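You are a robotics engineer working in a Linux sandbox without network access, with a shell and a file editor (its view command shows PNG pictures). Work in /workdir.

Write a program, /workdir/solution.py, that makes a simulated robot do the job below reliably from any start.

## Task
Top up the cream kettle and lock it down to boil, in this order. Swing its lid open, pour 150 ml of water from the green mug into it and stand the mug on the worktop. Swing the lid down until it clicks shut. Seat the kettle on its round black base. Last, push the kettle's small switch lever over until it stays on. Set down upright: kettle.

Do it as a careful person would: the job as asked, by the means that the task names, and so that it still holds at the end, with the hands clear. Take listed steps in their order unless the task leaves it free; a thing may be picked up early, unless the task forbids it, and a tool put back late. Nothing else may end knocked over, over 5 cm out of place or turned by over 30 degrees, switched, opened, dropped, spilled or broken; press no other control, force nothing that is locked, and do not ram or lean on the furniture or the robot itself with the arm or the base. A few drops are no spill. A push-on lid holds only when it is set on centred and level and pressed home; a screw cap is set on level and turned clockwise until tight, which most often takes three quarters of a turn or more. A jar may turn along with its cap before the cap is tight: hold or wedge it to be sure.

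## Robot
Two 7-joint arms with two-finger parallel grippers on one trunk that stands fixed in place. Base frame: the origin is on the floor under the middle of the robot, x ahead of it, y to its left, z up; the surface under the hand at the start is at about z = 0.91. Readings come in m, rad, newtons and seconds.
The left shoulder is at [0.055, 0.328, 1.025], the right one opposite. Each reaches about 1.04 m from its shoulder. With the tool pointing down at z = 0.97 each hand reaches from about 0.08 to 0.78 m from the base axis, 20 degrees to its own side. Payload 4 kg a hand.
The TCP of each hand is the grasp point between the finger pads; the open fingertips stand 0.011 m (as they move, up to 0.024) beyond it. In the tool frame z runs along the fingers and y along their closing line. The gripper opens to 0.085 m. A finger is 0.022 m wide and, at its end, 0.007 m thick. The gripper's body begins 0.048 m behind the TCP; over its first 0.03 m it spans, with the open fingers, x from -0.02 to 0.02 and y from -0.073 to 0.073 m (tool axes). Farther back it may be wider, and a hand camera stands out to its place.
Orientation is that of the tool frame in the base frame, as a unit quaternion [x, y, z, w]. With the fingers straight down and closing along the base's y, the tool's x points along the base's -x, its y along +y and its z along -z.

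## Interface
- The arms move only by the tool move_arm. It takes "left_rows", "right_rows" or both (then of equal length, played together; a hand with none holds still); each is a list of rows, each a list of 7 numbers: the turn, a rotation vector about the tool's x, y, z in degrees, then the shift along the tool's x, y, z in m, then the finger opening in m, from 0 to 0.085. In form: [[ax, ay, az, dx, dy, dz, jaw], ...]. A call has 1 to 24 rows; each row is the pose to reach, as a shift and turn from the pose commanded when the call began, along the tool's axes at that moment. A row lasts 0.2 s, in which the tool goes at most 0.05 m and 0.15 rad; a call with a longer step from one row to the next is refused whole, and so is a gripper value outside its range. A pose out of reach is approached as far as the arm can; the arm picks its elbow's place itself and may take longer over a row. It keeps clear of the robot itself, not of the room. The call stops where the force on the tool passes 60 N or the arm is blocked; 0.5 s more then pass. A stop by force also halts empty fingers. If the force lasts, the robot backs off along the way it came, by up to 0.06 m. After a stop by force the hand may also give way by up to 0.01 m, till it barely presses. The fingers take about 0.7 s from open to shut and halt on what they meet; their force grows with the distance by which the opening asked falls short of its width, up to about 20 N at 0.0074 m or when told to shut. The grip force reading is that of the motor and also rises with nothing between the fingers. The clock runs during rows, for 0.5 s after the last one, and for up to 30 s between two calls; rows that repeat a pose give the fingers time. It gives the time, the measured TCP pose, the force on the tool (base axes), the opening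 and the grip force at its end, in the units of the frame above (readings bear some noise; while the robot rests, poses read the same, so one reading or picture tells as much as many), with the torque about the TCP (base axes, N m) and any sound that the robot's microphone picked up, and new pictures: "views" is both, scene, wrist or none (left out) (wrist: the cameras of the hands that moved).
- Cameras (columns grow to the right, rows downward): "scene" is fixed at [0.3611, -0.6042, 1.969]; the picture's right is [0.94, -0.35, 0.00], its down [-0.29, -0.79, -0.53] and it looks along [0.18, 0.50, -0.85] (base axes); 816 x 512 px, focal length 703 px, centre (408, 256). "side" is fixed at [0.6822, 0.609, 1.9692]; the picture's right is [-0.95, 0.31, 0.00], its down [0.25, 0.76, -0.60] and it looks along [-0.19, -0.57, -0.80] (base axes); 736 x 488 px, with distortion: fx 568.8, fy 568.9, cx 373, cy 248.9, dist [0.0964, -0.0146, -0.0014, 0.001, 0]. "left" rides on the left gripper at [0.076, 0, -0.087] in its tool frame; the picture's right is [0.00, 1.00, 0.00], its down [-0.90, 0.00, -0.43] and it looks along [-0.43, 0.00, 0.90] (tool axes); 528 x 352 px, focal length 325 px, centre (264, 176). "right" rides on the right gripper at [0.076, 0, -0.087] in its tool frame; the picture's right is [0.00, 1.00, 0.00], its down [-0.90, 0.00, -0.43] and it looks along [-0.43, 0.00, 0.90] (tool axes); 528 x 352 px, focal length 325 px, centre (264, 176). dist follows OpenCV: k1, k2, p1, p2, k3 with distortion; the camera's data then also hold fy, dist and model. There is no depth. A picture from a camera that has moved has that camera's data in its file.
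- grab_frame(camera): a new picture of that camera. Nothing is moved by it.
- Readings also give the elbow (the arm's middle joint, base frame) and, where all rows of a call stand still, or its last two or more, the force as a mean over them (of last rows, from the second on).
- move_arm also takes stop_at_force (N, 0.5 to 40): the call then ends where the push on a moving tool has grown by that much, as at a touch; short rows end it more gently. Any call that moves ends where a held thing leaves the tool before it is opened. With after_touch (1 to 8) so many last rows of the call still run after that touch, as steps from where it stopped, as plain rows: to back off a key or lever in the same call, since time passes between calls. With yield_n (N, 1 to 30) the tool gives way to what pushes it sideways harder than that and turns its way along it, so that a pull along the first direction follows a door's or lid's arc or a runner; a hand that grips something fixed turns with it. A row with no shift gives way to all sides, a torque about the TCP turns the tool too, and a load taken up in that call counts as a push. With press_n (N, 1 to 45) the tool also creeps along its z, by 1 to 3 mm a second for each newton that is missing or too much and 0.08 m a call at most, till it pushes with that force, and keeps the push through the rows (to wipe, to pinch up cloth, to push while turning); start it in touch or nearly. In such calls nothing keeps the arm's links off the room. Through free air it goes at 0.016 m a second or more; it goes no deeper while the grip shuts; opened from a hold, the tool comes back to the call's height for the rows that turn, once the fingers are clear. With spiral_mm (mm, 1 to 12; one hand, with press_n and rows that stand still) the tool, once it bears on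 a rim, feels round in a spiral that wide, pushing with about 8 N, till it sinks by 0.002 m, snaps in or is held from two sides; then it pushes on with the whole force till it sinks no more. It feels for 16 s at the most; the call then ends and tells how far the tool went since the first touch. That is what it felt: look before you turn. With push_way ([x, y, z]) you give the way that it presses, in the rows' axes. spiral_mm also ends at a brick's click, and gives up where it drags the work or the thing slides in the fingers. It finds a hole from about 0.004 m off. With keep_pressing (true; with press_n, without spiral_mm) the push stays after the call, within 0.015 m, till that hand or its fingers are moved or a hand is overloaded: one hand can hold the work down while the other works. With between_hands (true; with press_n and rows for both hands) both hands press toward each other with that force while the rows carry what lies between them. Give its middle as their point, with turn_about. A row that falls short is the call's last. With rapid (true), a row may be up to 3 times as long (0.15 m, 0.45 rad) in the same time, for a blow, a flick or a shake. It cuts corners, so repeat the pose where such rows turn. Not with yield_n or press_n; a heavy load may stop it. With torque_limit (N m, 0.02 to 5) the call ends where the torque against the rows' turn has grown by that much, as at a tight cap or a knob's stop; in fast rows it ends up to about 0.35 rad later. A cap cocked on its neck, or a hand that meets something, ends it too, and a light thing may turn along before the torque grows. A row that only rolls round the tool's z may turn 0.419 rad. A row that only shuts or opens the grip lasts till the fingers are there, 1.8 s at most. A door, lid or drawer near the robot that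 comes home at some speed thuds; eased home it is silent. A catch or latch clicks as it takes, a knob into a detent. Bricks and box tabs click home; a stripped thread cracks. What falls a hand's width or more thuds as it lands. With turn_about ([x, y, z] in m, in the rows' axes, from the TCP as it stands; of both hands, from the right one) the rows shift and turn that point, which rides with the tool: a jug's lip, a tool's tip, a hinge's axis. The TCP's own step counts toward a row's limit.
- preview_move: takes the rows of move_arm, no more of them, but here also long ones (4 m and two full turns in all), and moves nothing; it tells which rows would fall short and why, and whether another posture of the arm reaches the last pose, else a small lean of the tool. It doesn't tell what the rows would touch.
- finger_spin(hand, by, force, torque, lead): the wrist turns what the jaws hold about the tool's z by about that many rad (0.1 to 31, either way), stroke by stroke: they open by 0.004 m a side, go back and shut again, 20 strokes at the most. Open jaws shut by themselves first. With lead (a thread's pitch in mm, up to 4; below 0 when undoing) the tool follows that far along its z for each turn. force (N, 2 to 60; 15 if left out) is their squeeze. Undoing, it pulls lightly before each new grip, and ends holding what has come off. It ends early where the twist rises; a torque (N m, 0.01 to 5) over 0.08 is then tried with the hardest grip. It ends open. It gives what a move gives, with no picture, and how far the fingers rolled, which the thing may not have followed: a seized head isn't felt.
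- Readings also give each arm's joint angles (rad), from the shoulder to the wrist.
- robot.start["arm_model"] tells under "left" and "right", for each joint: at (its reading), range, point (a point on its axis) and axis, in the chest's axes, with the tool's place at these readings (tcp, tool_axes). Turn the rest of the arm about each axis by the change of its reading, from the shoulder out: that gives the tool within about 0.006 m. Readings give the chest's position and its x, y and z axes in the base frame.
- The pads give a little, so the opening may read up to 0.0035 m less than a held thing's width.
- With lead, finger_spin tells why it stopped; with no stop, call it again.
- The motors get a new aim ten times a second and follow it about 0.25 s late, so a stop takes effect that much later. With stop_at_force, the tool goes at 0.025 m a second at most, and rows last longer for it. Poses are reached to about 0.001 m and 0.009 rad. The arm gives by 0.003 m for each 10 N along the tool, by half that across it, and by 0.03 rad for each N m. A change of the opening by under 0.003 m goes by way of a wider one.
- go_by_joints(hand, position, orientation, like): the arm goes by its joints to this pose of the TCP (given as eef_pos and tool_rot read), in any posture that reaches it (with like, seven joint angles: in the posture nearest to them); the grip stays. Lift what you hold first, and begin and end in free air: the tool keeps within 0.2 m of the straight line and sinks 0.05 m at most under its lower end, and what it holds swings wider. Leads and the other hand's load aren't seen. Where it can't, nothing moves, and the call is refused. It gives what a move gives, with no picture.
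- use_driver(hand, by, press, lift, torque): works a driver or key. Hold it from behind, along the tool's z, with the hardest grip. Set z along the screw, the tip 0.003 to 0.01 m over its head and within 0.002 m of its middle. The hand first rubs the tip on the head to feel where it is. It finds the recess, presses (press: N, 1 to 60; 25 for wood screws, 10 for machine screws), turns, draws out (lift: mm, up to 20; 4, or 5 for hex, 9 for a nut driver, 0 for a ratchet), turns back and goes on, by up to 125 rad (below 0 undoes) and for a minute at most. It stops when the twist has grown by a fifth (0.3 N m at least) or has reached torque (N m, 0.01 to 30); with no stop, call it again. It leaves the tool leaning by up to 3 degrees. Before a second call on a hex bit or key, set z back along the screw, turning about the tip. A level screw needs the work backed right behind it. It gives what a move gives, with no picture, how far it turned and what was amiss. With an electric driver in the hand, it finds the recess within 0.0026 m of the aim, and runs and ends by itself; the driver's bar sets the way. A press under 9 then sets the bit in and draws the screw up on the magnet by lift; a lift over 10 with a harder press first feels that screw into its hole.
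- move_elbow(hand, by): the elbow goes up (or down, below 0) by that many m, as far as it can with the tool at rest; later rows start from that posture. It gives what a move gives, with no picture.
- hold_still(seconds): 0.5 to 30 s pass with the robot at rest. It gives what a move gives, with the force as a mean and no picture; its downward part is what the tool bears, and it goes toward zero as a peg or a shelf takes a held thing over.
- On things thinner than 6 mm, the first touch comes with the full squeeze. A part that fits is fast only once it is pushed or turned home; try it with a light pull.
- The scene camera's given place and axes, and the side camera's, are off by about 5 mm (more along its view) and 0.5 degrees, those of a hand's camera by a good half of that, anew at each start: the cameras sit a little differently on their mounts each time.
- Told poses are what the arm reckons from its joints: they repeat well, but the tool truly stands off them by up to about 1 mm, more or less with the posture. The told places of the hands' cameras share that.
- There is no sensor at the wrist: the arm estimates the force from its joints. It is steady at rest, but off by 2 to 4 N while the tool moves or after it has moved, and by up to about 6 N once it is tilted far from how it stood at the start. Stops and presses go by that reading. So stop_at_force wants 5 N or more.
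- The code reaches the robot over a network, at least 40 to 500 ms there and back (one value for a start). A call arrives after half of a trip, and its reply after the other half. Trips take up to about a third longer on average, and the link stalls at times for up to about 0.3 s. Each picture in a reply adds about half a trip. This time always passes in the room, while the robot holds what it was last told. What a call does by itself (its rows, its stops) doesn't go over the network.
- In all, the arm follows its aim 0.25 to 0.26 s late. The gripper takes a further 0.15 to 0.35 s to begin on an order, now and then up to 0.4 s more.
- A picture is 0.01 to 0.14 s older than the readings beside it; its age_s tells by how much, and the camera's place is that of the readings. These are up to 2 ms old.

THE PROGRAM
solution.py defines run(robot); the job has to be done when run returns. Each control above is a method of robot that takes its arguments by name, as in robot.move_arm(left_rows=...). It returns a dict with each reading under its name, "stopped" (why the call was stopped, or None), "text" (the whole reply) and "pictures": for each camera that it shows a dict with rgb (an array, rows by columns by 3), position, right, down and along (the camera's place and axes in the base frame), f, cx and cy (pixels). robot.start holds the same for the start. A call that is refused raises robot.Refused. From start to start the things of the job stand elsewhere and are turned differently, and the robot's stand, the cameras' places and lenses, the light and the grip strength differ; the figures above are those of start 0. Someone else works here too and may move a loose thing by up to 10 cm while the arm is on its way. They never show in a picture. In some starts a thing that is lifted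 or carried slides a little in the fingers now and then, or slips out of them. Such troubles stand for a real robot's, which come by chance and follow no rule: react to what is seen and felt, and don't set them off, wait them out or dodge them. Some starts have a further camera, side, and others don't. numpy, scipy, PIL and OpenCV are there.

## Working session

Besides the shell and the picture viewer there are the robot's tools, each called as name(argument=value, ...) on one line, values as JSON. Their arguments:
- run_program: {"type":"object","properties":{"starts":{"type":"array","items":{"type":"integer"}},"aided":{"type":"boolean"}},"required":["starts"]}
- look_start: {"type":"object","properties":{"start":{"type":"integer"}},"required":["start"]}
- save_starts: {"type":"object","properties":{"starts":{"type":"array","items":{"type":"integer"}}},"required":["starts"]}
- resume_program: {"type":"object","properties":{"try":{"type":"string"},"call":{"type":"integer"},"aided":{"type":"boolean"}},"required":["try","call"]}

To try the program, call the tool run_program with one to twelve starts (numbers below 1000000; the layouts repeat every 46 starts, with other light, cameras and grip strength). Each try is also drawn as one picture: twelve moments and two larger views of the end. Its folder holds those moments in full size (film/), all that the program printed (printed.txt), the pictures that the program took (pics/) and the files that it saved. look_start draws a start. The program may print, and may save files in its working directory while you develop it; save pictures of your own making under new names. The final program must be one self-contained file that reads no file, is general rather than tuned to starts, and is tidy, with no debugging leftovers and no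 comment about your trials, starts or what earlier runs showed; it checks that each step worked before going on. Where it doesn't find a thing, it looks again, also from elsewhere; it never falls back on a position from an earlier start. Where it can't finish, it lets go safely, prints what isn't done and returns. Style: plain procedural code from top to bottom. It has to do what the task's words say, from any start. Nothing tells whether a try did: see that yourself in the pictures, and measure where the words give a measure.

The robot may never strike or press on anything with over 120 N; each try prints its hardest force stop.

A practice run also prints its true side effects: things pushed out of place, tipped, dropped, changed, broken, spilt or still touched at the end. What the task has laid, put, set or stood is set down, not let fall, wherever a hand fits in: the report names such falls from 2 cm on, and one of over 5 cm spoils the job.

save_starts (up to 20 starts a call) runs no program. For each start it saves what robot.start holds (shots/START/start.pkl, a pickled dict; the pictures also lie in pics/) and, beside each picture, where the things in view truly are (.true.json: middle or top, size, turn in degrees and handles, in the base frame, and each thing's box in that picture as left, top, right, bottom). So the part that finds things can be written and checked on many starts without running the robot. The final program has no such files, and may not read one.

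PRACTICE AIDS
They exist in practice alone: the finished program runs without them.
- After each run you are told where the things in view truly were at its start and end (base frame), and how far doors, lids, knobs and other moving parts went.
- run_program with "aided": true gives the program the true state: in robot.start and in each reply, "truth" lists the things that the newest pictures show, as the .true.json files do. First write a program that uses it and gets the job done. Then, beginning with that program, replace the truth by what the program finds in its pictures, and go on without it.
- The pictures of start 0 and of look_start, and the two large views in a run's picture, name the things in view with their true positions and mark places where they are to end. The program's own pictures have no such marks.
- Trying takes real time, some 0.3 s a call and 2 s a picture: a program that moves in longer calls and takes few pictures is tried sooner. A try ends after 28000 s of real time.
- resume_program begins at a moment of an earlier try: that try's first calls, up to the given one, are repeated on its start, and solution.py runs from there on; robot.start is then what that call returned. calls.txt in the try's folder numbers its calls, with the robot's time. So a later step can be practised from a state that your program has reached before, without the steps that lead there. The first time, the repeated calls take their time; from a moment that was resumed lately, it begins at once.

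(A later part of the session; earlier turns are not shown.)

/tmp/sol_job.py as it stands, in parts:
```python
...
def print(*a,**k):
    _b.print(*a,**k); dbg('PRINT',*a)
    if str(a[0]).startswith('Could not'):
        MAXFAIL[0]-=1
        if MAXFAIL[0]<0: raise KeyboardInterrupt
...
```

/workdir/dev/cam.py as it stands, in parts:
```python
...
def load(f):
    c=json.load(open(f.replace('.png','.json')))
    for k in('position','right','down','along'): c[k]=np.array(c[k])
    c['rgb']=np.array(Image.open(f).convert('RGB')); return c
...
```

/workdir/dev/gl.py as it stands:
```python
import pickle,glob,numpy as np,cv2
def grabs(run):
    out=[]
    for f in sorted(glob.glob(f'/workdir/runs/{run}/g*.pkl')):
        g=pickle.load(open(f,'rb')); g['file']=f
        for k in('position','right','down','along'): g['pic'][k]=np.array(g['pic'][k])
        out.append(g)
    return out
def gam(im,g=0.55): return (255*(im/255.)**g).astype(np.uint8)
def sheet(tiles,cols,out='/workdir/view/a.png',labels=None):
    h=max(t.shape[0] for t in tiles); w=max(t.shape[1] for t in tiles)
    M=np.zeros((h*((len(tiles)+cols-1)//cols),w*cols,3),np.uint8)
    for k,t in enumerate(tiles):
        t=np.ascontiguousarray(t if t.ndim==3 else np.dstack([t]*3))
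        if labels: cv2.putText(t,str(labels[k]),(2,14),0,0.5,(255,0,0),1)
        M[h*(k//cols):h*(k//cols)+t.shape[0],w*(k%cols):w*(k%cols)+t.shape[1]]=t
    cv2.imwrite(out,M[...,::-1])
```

```bash
cd /workdir; cat dev/e10.py dev/mock.py dev/t_job.py dev/t_plan.py dev/t_cord.py; ls runs; ls runs/019_start2 runs/019_start2/pics; ls shots/0 shots/0/pics; cat shots/0/pics/*scene.true.json
```

```text
WAY={0.772:(-1,165),0.642:(1,172),0.856:(-1,155),0.695:(1,155),0.903:(-1,150),0.808:(1,145)}
PLUG=np.array([0.6,-0.3,0])
def plan_tow(bot,hand,side,goal):
    c=place(bot.things['base']); plug=apply(bot.things['kitchen'],PLUG); plans=[]
    a0=bearing(plug-c)+side*0.87; a1=a0+side*((side*(bearing(goal-plug)-a0))%(2*np.pi))
    t=np.linspace(0,1,9)
    tips=c+(goal-c)*t[:,None]+0.06*heading(a0+(a1-a0)*np.sin(t*np.pi/2))+UP*BASE_SEAT_Z
    for course,pitch in itertools.product(degrees_range(0,330,30),np.radians([45,60,75])):
        path=[tool_pose(p,course,pitch)@make_pose([0.011,0,-fingertip(0)]) for p in tips]
        plans.append(new_plan([raised(path[0],0.1),raised(path[0],0.01),*path,raised(path[-1],0.1)],2*np.cos(pitch)))
    return rate(bot,hand,plans,surroundings(bot,hand,'base'),0)
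def run(robot):
    bot=wake(Spy(robot)); bot.things=true_things(); bot.rest=dict(bot.joints)
    B=place(bot.things['base']); side,way=WAY[round(B[0],3)]
    plug=apply(bot.things['kitchen'],PLUG); goal=plug+max(0.33,np.linalg.norm(B-plug)+0.11)*heading(np.radians(way)); dbg(goal)
    plan=best_plan(bot,plan_tow,side,goal); dbg(plan.cost)
    begin(bot,plan,'cord'); h=plan.hand
    glide(bot,h,[plan.path[1]],speed=0.08); feel(bot,h,[raised(plan.path[2],-0.002)],6,speed=0.01)
    down=(bot.aim[h][:3,:3].T@-UP).tolist()
    for i in (3,5,7,9):
        dz=place(bot.aim[h])[2]-place(plan.path[2])[2]
        r=play(bot,h,in_steps([bot.aim[h],*[raised(p,dz) for p in plan.path[i:i+2]]],0.008,0.1),press_n=9,push_way=down); bot.aim[h]=bot.tool[h]
        bot.robot.grab_frame(camera=h); dbg(TRUTH['kettle base top'])
    glide(bot,h,[plan.path[-1]],speed=0.06)
    glide(bot,h,[raised(plan.path[-1],0.08)],jaw=0.085); pause(bot,1); bot.robot.grab_frame(camera=h); dbg(TRUTH['kettle base top'])
import sys,pickle,json,os,importlib.util,numpy as np
from scipy.spatial.transform import Rotation
sys.path.insert(0,'/workdir/dev')
def load_solution(path=os.environ.get('SOL','/workdir/solution.py')):
    os.makedirs('/tmp/mock',exist_ok=True); os.chdir('/tmp/mock')
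    sp=importlib.util.spec_from_file_location('sol',path); m=importlib.util.module_from_spec(sp); sp.loader.exec_module(m); return m
def start_of(s):
    d=pickle.load(open(f'/workdir/shots/{s}/start.pkl','rb')); d['truth']=[]
    for c in['left','right','side','scene']: d['truth']+=json.load(open(f'/workdir/shots/{s}/pics/000_{c}.true.json'))['things']
    return d
class Mock:
    class Refused(Exception): pass
    def __init__(s,S,start):
        s.S=S; s.start=start_of(start); s.arm={h:S.read_arm(s.start,h) for h in S.HANDS}
        s.q={h:np.array(s.start[h+'_joint angles']) for h in S.HANDS}; s.w={h:0.085 for h in S.HANDS}; s.t=0
    def reply(s,text=''):
        r=dict(stopped=None,text=text,t=round(s.t,1),pictures={})
        for h in s.S.HANDS:
            T=s.S.forward(s.arm[h],s.q[h])[0][0]
            r.update({h+'_eef_pos':T[:3,3].round(4).tolist(),h+'_tool_rot':Rotation.from_matrix(T[:3,:3]).as_quat().tolist(),h+'_joint angles':s.q[h].tolist(),h+'_gripper_width':s.w[h],h+'_ft_force':[0,0,0],h+'_wrist_torque':[0,0,0],h+'_finger_force':0})
        return r
    def move_arm(s,**k):
        text=''
        for h in s.S.HANDS:
            if h+'_rows' in k:
                T0=s.S.forward(s.arm[h],s.q[h])[0][0]
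                for row in k[h+'_rows']:
                    q,miss=s.S.follow(s.arm[h],s.q[h][None],T0@s.S.make_pose(row[3:6],np.radians(row[:3])),4); s.q[h]=q[0]; s.w[h]=row[6]; s.t+=0.2
                    if miss[0]>0.003 or (np.abs(q[0])>3.05).any(): text='out of reach'
        return s.reply(text)
    def go_by_joints(s,hand,like,**k): s.q[hand]=np.array(like); s.t+=3; return s.reply()
    def hold_still(s,**k): return s.reply()
    def grab_frame(s,camera): return dict(stopped=None,text='',pictures={camera:s.start['pictures'][camera]})
if __name__=='__main__':
    S=load_solution()
    for st in sys.argv[1:]:
        try: S.TRUTH.clear(); S.run(Mock(S,int(st))); print(st,'ok',end='; ')
        except AssertionError as e: print(st,'no',e,end='; ')
def resumed(S,run,call):
    import re
    m=Mock(S,int(run.split('start')[1].split('_')[0])%46)
    for l in open(f'/workdir/runs/{run}/log.txt'):
        g=re.match(r' +#(\d+) .*? ([lr]) \[.* w ([\d.]+) .* q (\[[^]]*\])',l)
        if g and int(g[1])<=call: h={'l':'left','r':'right'}[g[2]]; m.q[h]=np.array(eval(g[4])); m.w[h]=float(g[3])
    m.start.update({k:v for k,v in m.reply().items() if k!='pictures'}); return m
def why(S,arm,q,path,solids,balls):
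    """follow a path from q; report the worst clearance, miss and joint slack"""
    q=q[None].copy(); worst=(1,); miss=0; slack=(9,)
    for n,T in enumerate([path[0]]+S.in_steps(path,0.05,0.25)):
        q,m=S.follow(arm,q,T,3); miss=max(miss,m[0]); t,p,a=S.forward(arm,q)
        lc,lr=S.link_balls(p,a); C=np.vstack([S.apply(t[0],balls[:,:3]),lc[0]]); R=np.r_[balls[:,3],lr+0.015]
        for i,so in enumerate(solids):
            d=S.distance_to(so,C)-R; j=d.argmin(); worst=min(worst,(round(float(d[j]),3),'step',n,'solid',i,so[0],S.place(so[1]).round(2).tolist(),balls[j].round(3).tolist() if j<len(balls) else 'link%d'%(j-len(balls))))
        sl=np.minimum(q[0]-arm.low,arm.high-q[0]); slack=min(slack,(round(float(sl.min()),2),'j%d'%(sl.argmin()+1),n))
    return worst,'miss',round(float(miss),3),slack
# dry run of the whole job on the kinematic mock, with an ideal world
from t_plan import *
def dry(s):
    S.TRUTH.clear(); m=Mock(S,s); W=dict(water=200,lid=0,lever=0)
    def survey(bot):
        if not bot.things: bot.things=S.true_things()
    def look(bot,hand,name): bot.seen_close.add(name)
    def tip(bot,*a): S._tip(bot,*a); W['water']=50
    def swing(bot,a): S._swing(bot,a); bot.lid=S.LID_OPEN*(a>0); bot.clicks=a<0
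    def sw(bot): S._sw(bot); bot.lever=1
    def note(bot,r):
        S._note(bot,r)
        for h in S.HANDS: bot.force[h]=np.array([0,0,-300*r[h+'_eef_pos'][2]])
        return r
    S.survey,S.look,S.watch,S.check_hold,S.gauge,S.tip_mug,S.swing_lid,S.switch_on,S.note=survey,look,lambda *a:0,lambda *a:0,lambda b,h,g:(g,W['water']),tip,swing,sw,note
    S.MAXFAIL[0]=1; t=time.time(); print(s,end=' '); S.run(m); print('   sim',round(m.t),'cpu',round(time.time()-t),flush=True)
S._tip,S._swing,S._sw,S._note=S.tip_mug,S.swing_lid,S.switch_on,S.note
for s in map(int,sys.argv[1:]): dry(s)
import sys,time; sys.path.insert(0,'/workdir/dev')
from mock import *
S=load_solution()
def bot_of(s):
    S.TRUTH.clear(); bot=S.wake(S.Spy(Mock(S,s))); bot.things=S.true_things(); bot.joints=dict(bot.rest); return bot
if __name__=='__main__':
  for s in map(int,sys.argv[1:]):
    bot=bot_of(s); T=bot.things; out=[]
    def tm(name,f):
        t=time.time(); r=f(); out.append(f"{name} {getattr(r,'hand','-')[0]} {getattr(r,'cost',0):.1f} ({time.time()-t:.1f})"); return r
    tm('lid',lambda:S.best_plan(bot,S.plan_lid,0,S.LID_OPEN)); p=tm('pour',lambda:S.best_plan(bot,S.plan_pour))
    lv=tm('lev',lambda:S.lever_costs(bot)); tm('carry',lambda:S.best_plan(bot,S.plan_carry,lv))
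    print(s,'K',S.place(T['kettle'])[:2].round(2),round(np.degrees(S.yaw_of(T['kettle']))),'M',S.place(T['mug'])[:2].round(2),round(np.degrees(S.yaw_of(T['mug']))),'B',S.place(T['base'])[:2].round(2),*out,''.join(str(min(9,int(c))) if np.isfinite(c) else '.' for c in lv.values()),flush=True)
import json,os,numpy as np
def things(s):
    T={}
    for c in ('left','right','side','scene'):
        f=f'/workdir/shots/{s}/pics/000_{c}.true.json'
        if os.path.exists(f):
            for t in json.load(open(f))['things']: T[t['name']+(' top' if 'top' in t else '')]=t
    return T
if __name__=='__main__':
  rows=[]
  for s in range(36):
    T=things(s); b=T['kettle base top']; C=np.array(T['microwave power dial']['centre'])-[0.36,0.527,0]+[0.228,0.3785,0] if 'microwave power dial' in T else np.array(T['left kitchen unit worktop top']['top'])-[0.31,-0.375,0]
    p=C[:2]+[0.605,-0.30]; d=p-b['top'][:2]; th=(b['yaw']-90-np.degrees(np.arctan2(d[1],d[0]))+180)%360-180
    rows.append((abs(th),s,round(th),round(np.linalg.norm(d),3),b['top'][:2],round(np.degrees(np.arctan2(d[1],d[0])))))
  for r in sorted(rows)[::-1][:22]: print(r[1:])
003_start0
004_start0
005_start0
006_start0
007_start0
008_start20
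009_start8
010_start5
011_start5
012_start13
013_start13
014_start13
015_start13
016_start13
017_start13
018_start13
019_start10
019_start12
019_start18
019_start2
019_start24
019_start27
019_start3
019_start32
019_start33
019_start6
019_start7
019_start8
020_start18
020_start2
020_start27
020_start33
021_start10
021_start12
021_start13
021_start18
021_start2
021_start3
runs/019_start2:
calls.txt
film
film.png
g005_scene.pkl
g006_right.pkl
g007_left.pkl
g008_side.pkl
g011_left.pkl
g013_left.pkl
log.txt
pics
printed.txt
solution.py

runs/019_start2/pics:
000_left.json
000_left.png
000_right.json
000_right.png
000_scene.json
000_scene.png
000_side.json
000_side.png
008_scene.json
008_scene.png
009_right.json
009_right.png
010_left.json
010_left.png
011_side.json
011_side.png
015_left.json
015_left.png
017_left.json
017_left.png
shots/0:
pics
start.pkl

shots/0/pics:
000_left.json
000_left.png
000_left.true.json
000_right.json
000_right.png
000_right.true.json
000_scene.json
000_scene.png
000_scene.true.json
000_side.json
000_side.png
000_side.true.json
{"time_s": 0.0, "things": [{"name": "kettle lid", "centre": [0.598, -0.155, 1.109], "handles": [[0.614, -0.152, 1.132]], "moves": "turns", "axis": [0.13, -0.99, 0.0], "pivot": [0.54, -0.162, 1.109], "now": -0.0, "shut_open": [0.0, 82.0], "box": [415, 239, 501, 312]}, {"name": "mug", "centre": [0.36, 0.125, 0.957], "size": [0.116, 0.078, 0.095], "yaw": -122.0, "tilt": 0, "foot_top_z": [0.91, 1.005], "handles": [[0.332, 0.079, 0.965]], "box": [240, 187, 293, 258]}, {"name": "kettle", "centre": [0.57, -0.158, 1.008], "size": [0.219, 0.156, 0.196], "yaw": -172.0, "tilt": 0, "foot_top_z": [0.91, 1.106], "handles": [[0.477, -0.171, 1.023]], "box": [376, 243, 510, 379]}, {"name": "left kitchen unit worktop", "top": [0.538, 0.003, 0.91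], "size": [0.747, 0.596], "yaw": -90.0}, {"name": "kettle base", "top": [0.575, 0.239, 0.927], "size": [0.02, 0.02], "yaw": 69.0}, {"name": "kettle switch", "centre": [0.533, -0.066, 0.932], "handles": [[0.53, -0.062, 0.936]], "moves": "turns", "axis": [-0.79, -0.61, 0.0], "pivot": [0.557, -0.097, 0.932], "now": -0.0, "shut_open": [0.0, 14.0], "box": [385, 288, 407, 304]}, {"name": "microwave power dial", "centre": [0.36, 0.527, 1.044], "handles": [[0.36, 0.527, 1.044]], "moves": "turns", "axis": [1.0, 0.0, 0.0], "pivot": [0.374, 0.527, 1.044], "now": 180.0, "shut_open": [0.0, 180.0], "box": [193, 36, 210, 52]}, {"name": "microwave timer dial", "centre": [0.36, 0.527, 0.947], "handles": [[0.36, 0.527, 0.947]], "moves": "turns", "axis": [1.0, 0.0, 0.0], "pivot": [0.374, 0.527, 0.947], "now": 0.0, "shut_open": [0.0, 300.0], "box": [205, 69, 221, 89]}, {"name": "kettle base", "centre": [0.575, 0.239, 0.921], "size": [0.179, 0.179, 0.023], "yaw": -111.0, "tilt": 0, "foot_top_z": [0.91, 0.933], "box": [315, 122, 410, 203]}, {"name": "microwave door", "centre": [0.388, 0.756, 0.991], "handles": [[0.336, 0.611, 0.991]], "moves": "turns", "axis": [0.0, 0.0, -1.0], "pivot": [0.374, 0.928, 0.985], "now": 0.0, "shut_open": [0.0, 100.0], "box": [186, 30, 210, 71]}]}
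```

```bash
cd /workdir/dev; python3 -c "
from gl import *
t=[];l=[]
for r in ('019_start2','019_start24'):
    for g in grabs(r)[:4]:
        t.append(g['pic']['rgb']); l.append(r+g['cam'])
sheet(t,2,labels=l)
"
```

```text
(no output)
```

View /workdir/view/a.png

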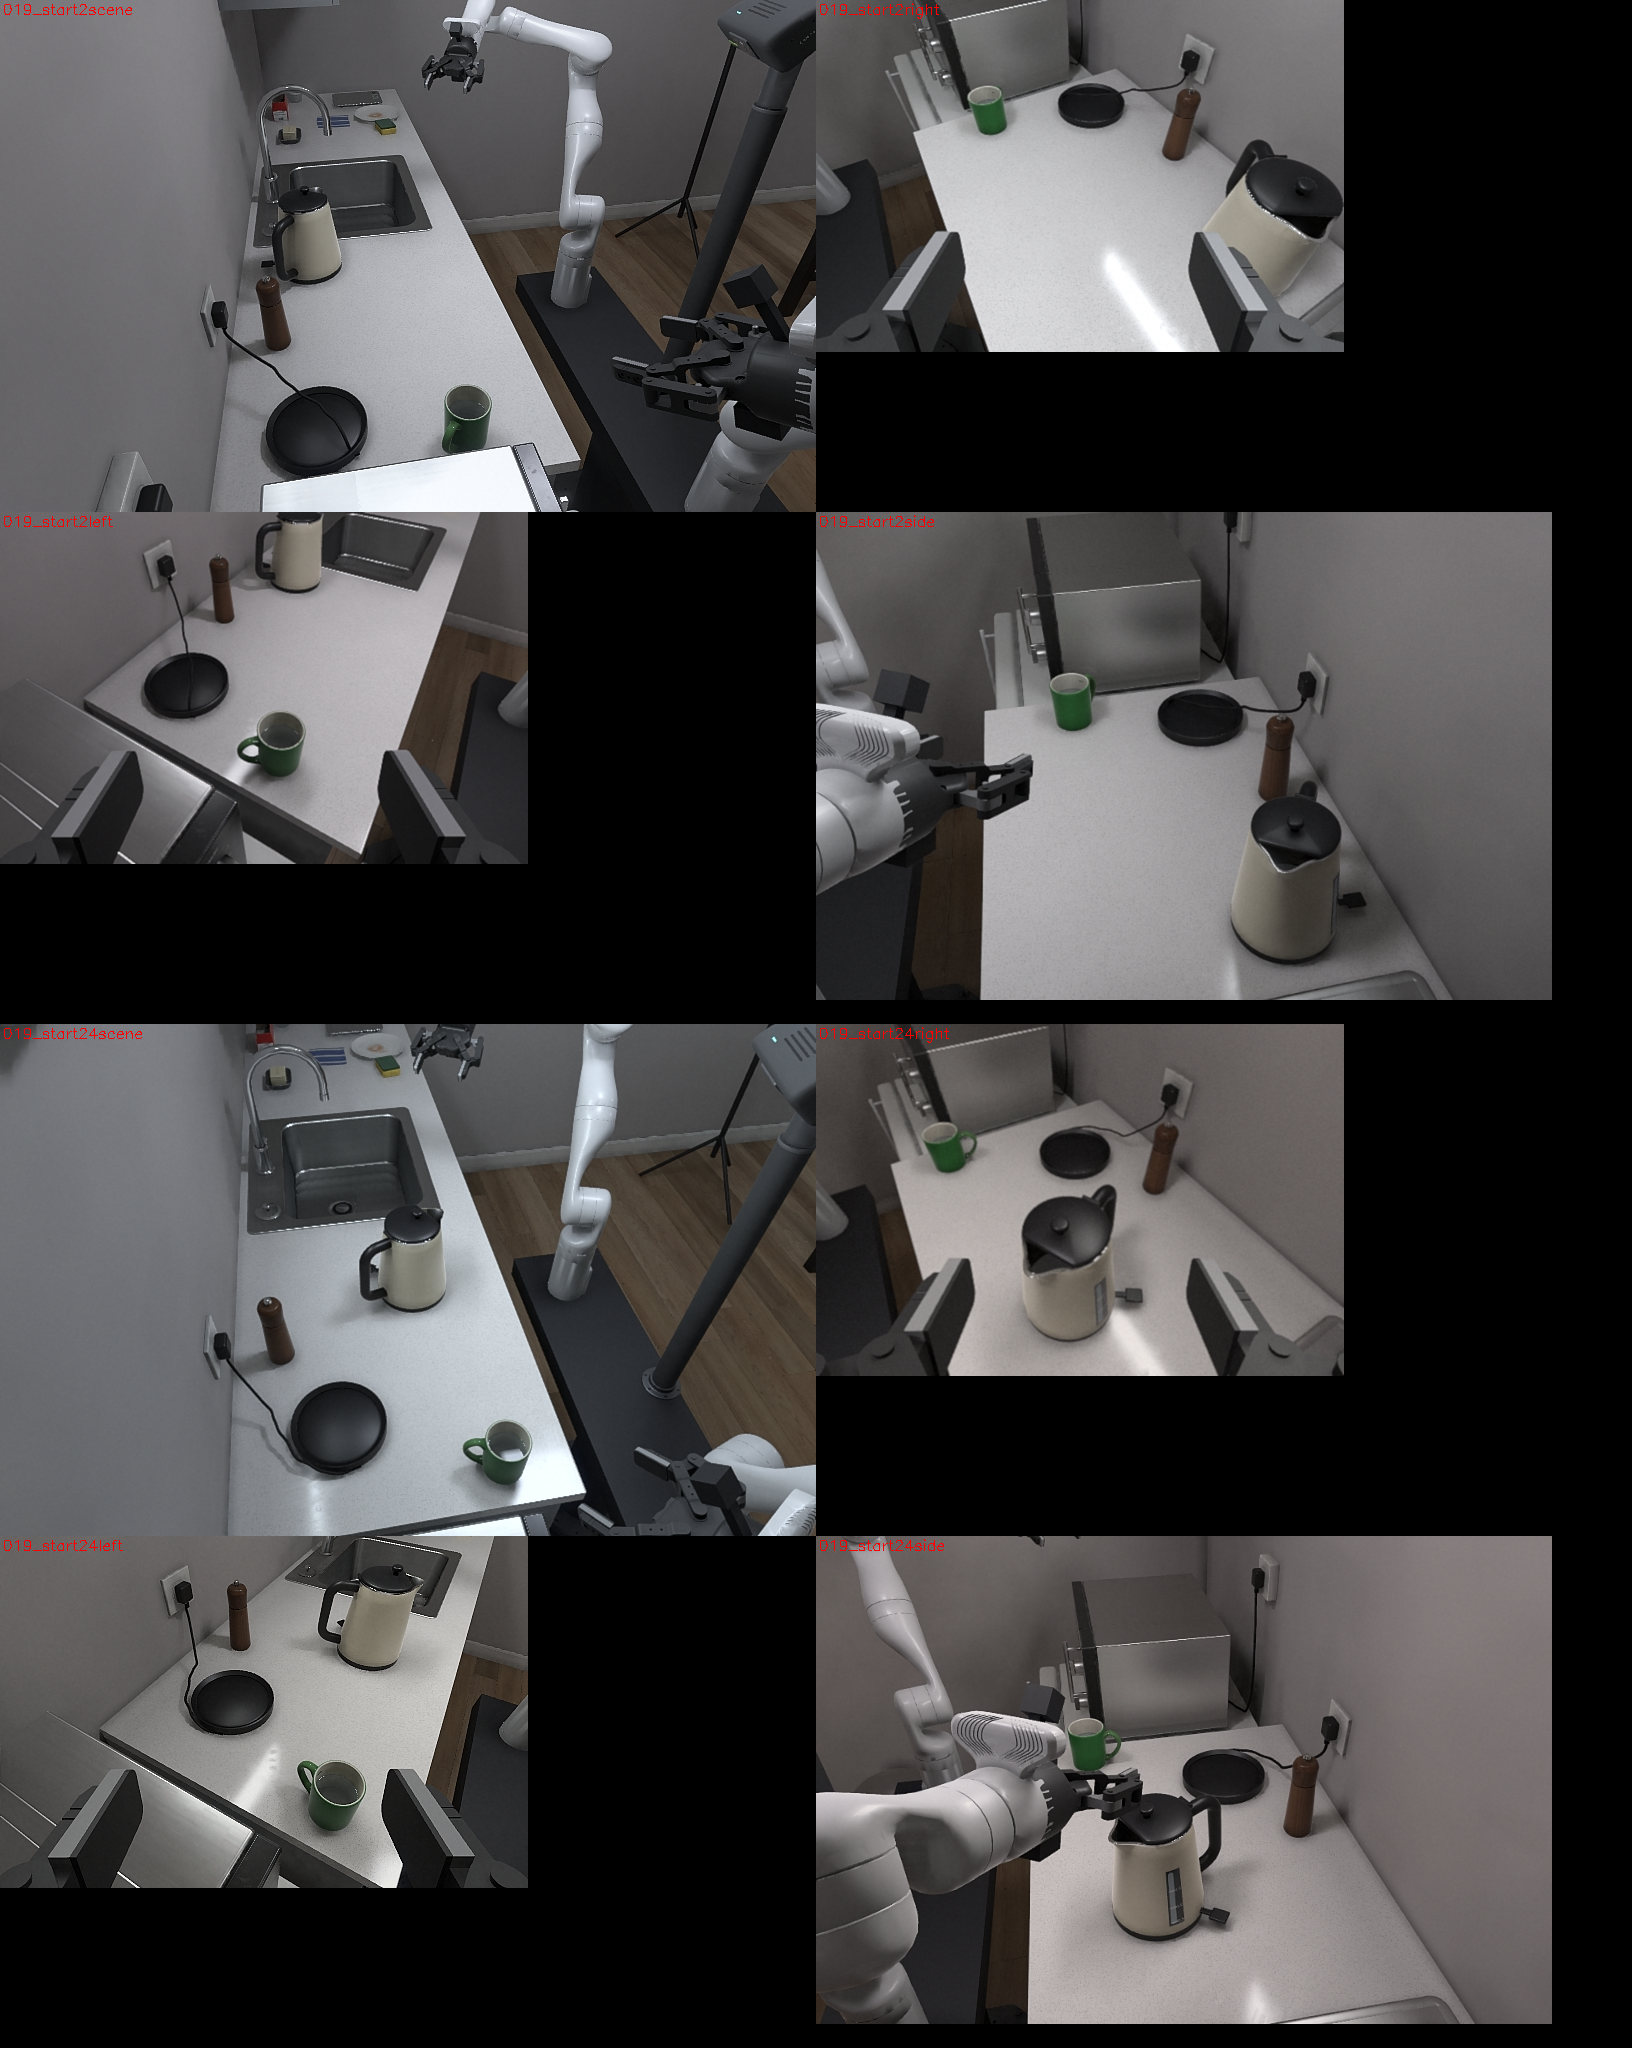

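```bash
cd /workdir/dev; python3 -c "
import pickle
for s in range(36):
    d=pickle.load(open(f'/workdir/shots/{s}/start.pkl','rb'))
    print(s,{c:(p.get('model'),p['dist'][0]) for c,p in d['pictures'].items() if 'dist' in p},len(d['pictures']),end='; ')
"; echo; for r in 010_start5 011_start5 012_start13 013_start13 014_start13 015_start13 016_start13 017_start13 018_start13; do echo $r $(ls ../runs/$r/pics/*.png | xargs -n1 basename | sed 's/.png//' | tr '\n' ' '); done; ls ../runs/018_start13 ../runs/018_start13/pics | head -30
```

```text
0 {'side': ('radial', np.float64(0.0964))} 4; 1 {'side': ('radial', np.float64(0.0964))} 4; 2 {'side': ('radial', np.float64(0.0964))} 4; 3 {'side': ('radial', np.float64(0.0964))} 4; 4 {'side': ('radial', np.float64(0.0964))} 4; 5 {'side': ('radial', np.float64(0.0964))} 4; 6 {'side': ('radial', np.float64(0.0964))} 4; 7 {'side': ('radial', np.float64(0.0964))} 4; 8 {'side': ('radial', np.float64(0.0964))} 4; 9 {'side': ('radial', np.float64(0.0964))} 4; 10 {'side': ('radial', np.float64(0.0964))} 4; 11 {'side': ('radial', np.float64(0.0964))} 4; 12 {'side': ('radial', np.float64(0.0964))} 4; 13 {'side': ('radial', np.float64(0.0964))} 4; 14 {'side': ('radial', np.float64(0.0964))} 4; 15 {'side': ('radial', np.float64(0.0964))} 4; 16 {'side': ('radial', np.float64(0.0964))} 4; 17 {'side': ('radial', np.float64(0.0964))} 4; 18 {'side': ('radial', np.float64(0.0964))} 4; 19 {'side': ('radial', np.float64(0.0964))} 4; 20 {'side': ('radial', np.float64(0.0964))} 4; 21 {'side': ('radial', np.float64(0.0964))} 4; 22 {'side': ('radial', np.float64(0.0964))} 4; 23 {'side': ('radial', np.float64(0.0964))} 4; 24 {'side': ('radial', np.float64(0.0964))} 4; 25 {'side': ('radial', np.float64(0.0964))} 4; 26 {'side': ('radial', np.float64(0.0964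))} 4; 27 {'side': ('radial', np.float64(0.0964))} 4; 28 {'side': ('radial', np.float64(0.0964))} 4; 29 {'side': ('radial', np.float64(0.0964))} 4; 30 {'side': ('radial', np.float64(0.0964))} 4; 31 {'side': ('radial', np.float64(0.0964))} 4; 32 {'side': ('radial', np.float64(0.0964))} 4; 33 {'side': ('radial', np.float64(0.0964))} 4; 34 {'side': ('radial', np.float64(0.0964))} 4; 35 {'side': ('radial', np.float64(0.0964))} 4; 
010_start5 000_left 000_right 000_scene 000_side 025_left 026_left 029_left 030_left 030_scene 031_left 031_scene 032_left 032_scene 039_left 040_left 040_scene 047_left 048_left 048_scene 054_left 055_left 055_scene 061_left 062_left 062_scene 068_left 069_left 069_scene 075_left 076_left 076_scene 082_left 087_left
011_start5 031_left 031_scene 037_left 041_right 042_left 043_right 047_left 048_scene
012_start13 000_left 000_right 000_scene 000_side 008_scene 009_right 010_left 011_side 017_right 019_right 024_right 030_right 038_scene 039_right 040_left 041_side 047_right 049_right 059_right 064_scene 065_right 066_left 067_side 072_right 075_right 078_right 081_scene 082_right 083_left 084_side 089_right 092_right 096_right 099_right 106_right 115_scene 116_right 117_left 118_side 123_right 125_right 129_right 131_scene 132_right 133_left 134_side 139_right 142_right 145_right 149_right 155_right 163_scene 164_right 165_left 166_side 170_right 173_right 176_right 178_scene 179_right 180_left 181_side 185_right 189_right 192_right 195_right 201_right 209_scene 210_right 211_left 212_side 216_right 218_right 222_right 224_scene 225_right 226_left 227_side 231_right 234_right 237_right 241_right 246_right 254_scene 255_right 256_left 257_side 261_right 263_right 266_right 269_scene 270_right 271_left 272_side 276_right 279_right 282_right 285_right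 291_right 299_scene 300_right 301_left 302_side 306_right 308_right 311_right 314_scene 315_right 316_left 317_side 321_right 324_right 327_right 330_right 336_right 343_scene 344_right 345_left 346_side 350_right 352_right 355_right 357_scene 358_right 359_left 360_side 364_right 367_right 370_right 373_right 379_right 386_scene 387_right 388_left 389_side 393_right 395_right 398_right 400_scene 401_right 402_left 403_side 407_right 410_right 413_right 416_right 422_right 429_scene 430_right 431_left 432_side
013_start13 121_right 123_right 132_right 137_left 142_left 145_left 163_left 165_left
014_start13
015_start13
016_start13
017_start13 158_right 160_right
018_start13 173_left 176_left 186_left 193_right 195_right 199_right
../runs/018_start13:
calls.txt
film
film.png
log.txt
pics
printed.txt
solution.py

../runs/018_start13/pics:
173_left.json
173_left.png
176_left.json
176_left.png
186_left.json
186_left.png
193_right.json
193_right.png
195_right.json
195_right.png
199_right.json
199_right.pngls: cannot access '../runs/014_start13/pics/*.png': No such file or directory
basename: missing operand
Try 'basename --help' for more information.
ls: cannot access '../runs/015_start13/pics/*.png': No such file or directory
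basename: missing operand
Try 'basename --help' for more information.
ls: cannot access '../runs/016_start13/pics/*.png': No such file or directory
basename: missing operand
Try 'basename --help' for more information.
```

```bash
cd /workdir/dev; python3 -c "
from gl import *
from cam import load
fs='010_start5/026_left 010_start5/030_left 010_start5/069_left 012_start13/017_right 012_start13/019_right 012_start13/024_right 012_start13/047_right 012_start13/049_right 012_start13/059_right 012_start13/072_right 012_start13/075_right 012_start13/078_right 013_start13/137_left 013_start13/142_left 013_start13/163_left 018_start13/173_left 018_start13/176_left 018_start13/193_right 018_start13/195_right 018_start13/199_right'.split()
sheet([cv2.resize(load('/workdir/runs/'+f.replace('/','/pics/')+'.png')['rgb'],None,fx=.75,fy=.75,interpolation=cv2.INTER_AREA) for f in fs],4,labels=fs)
"; cat ../runs/018_start13/pics/173_left.json
```

```text
{"position": [0.2509, -0.1987, 1.0802], "right": [0.0024, -0.0005, -1.0], "down": [0.1042, 0.9946, -0.0002], "along": [0.9946, -0.1042, 0.0024], "f": 325.2, "cx": 264.0, "cy": 176.0, "age_s": 0.039}
```

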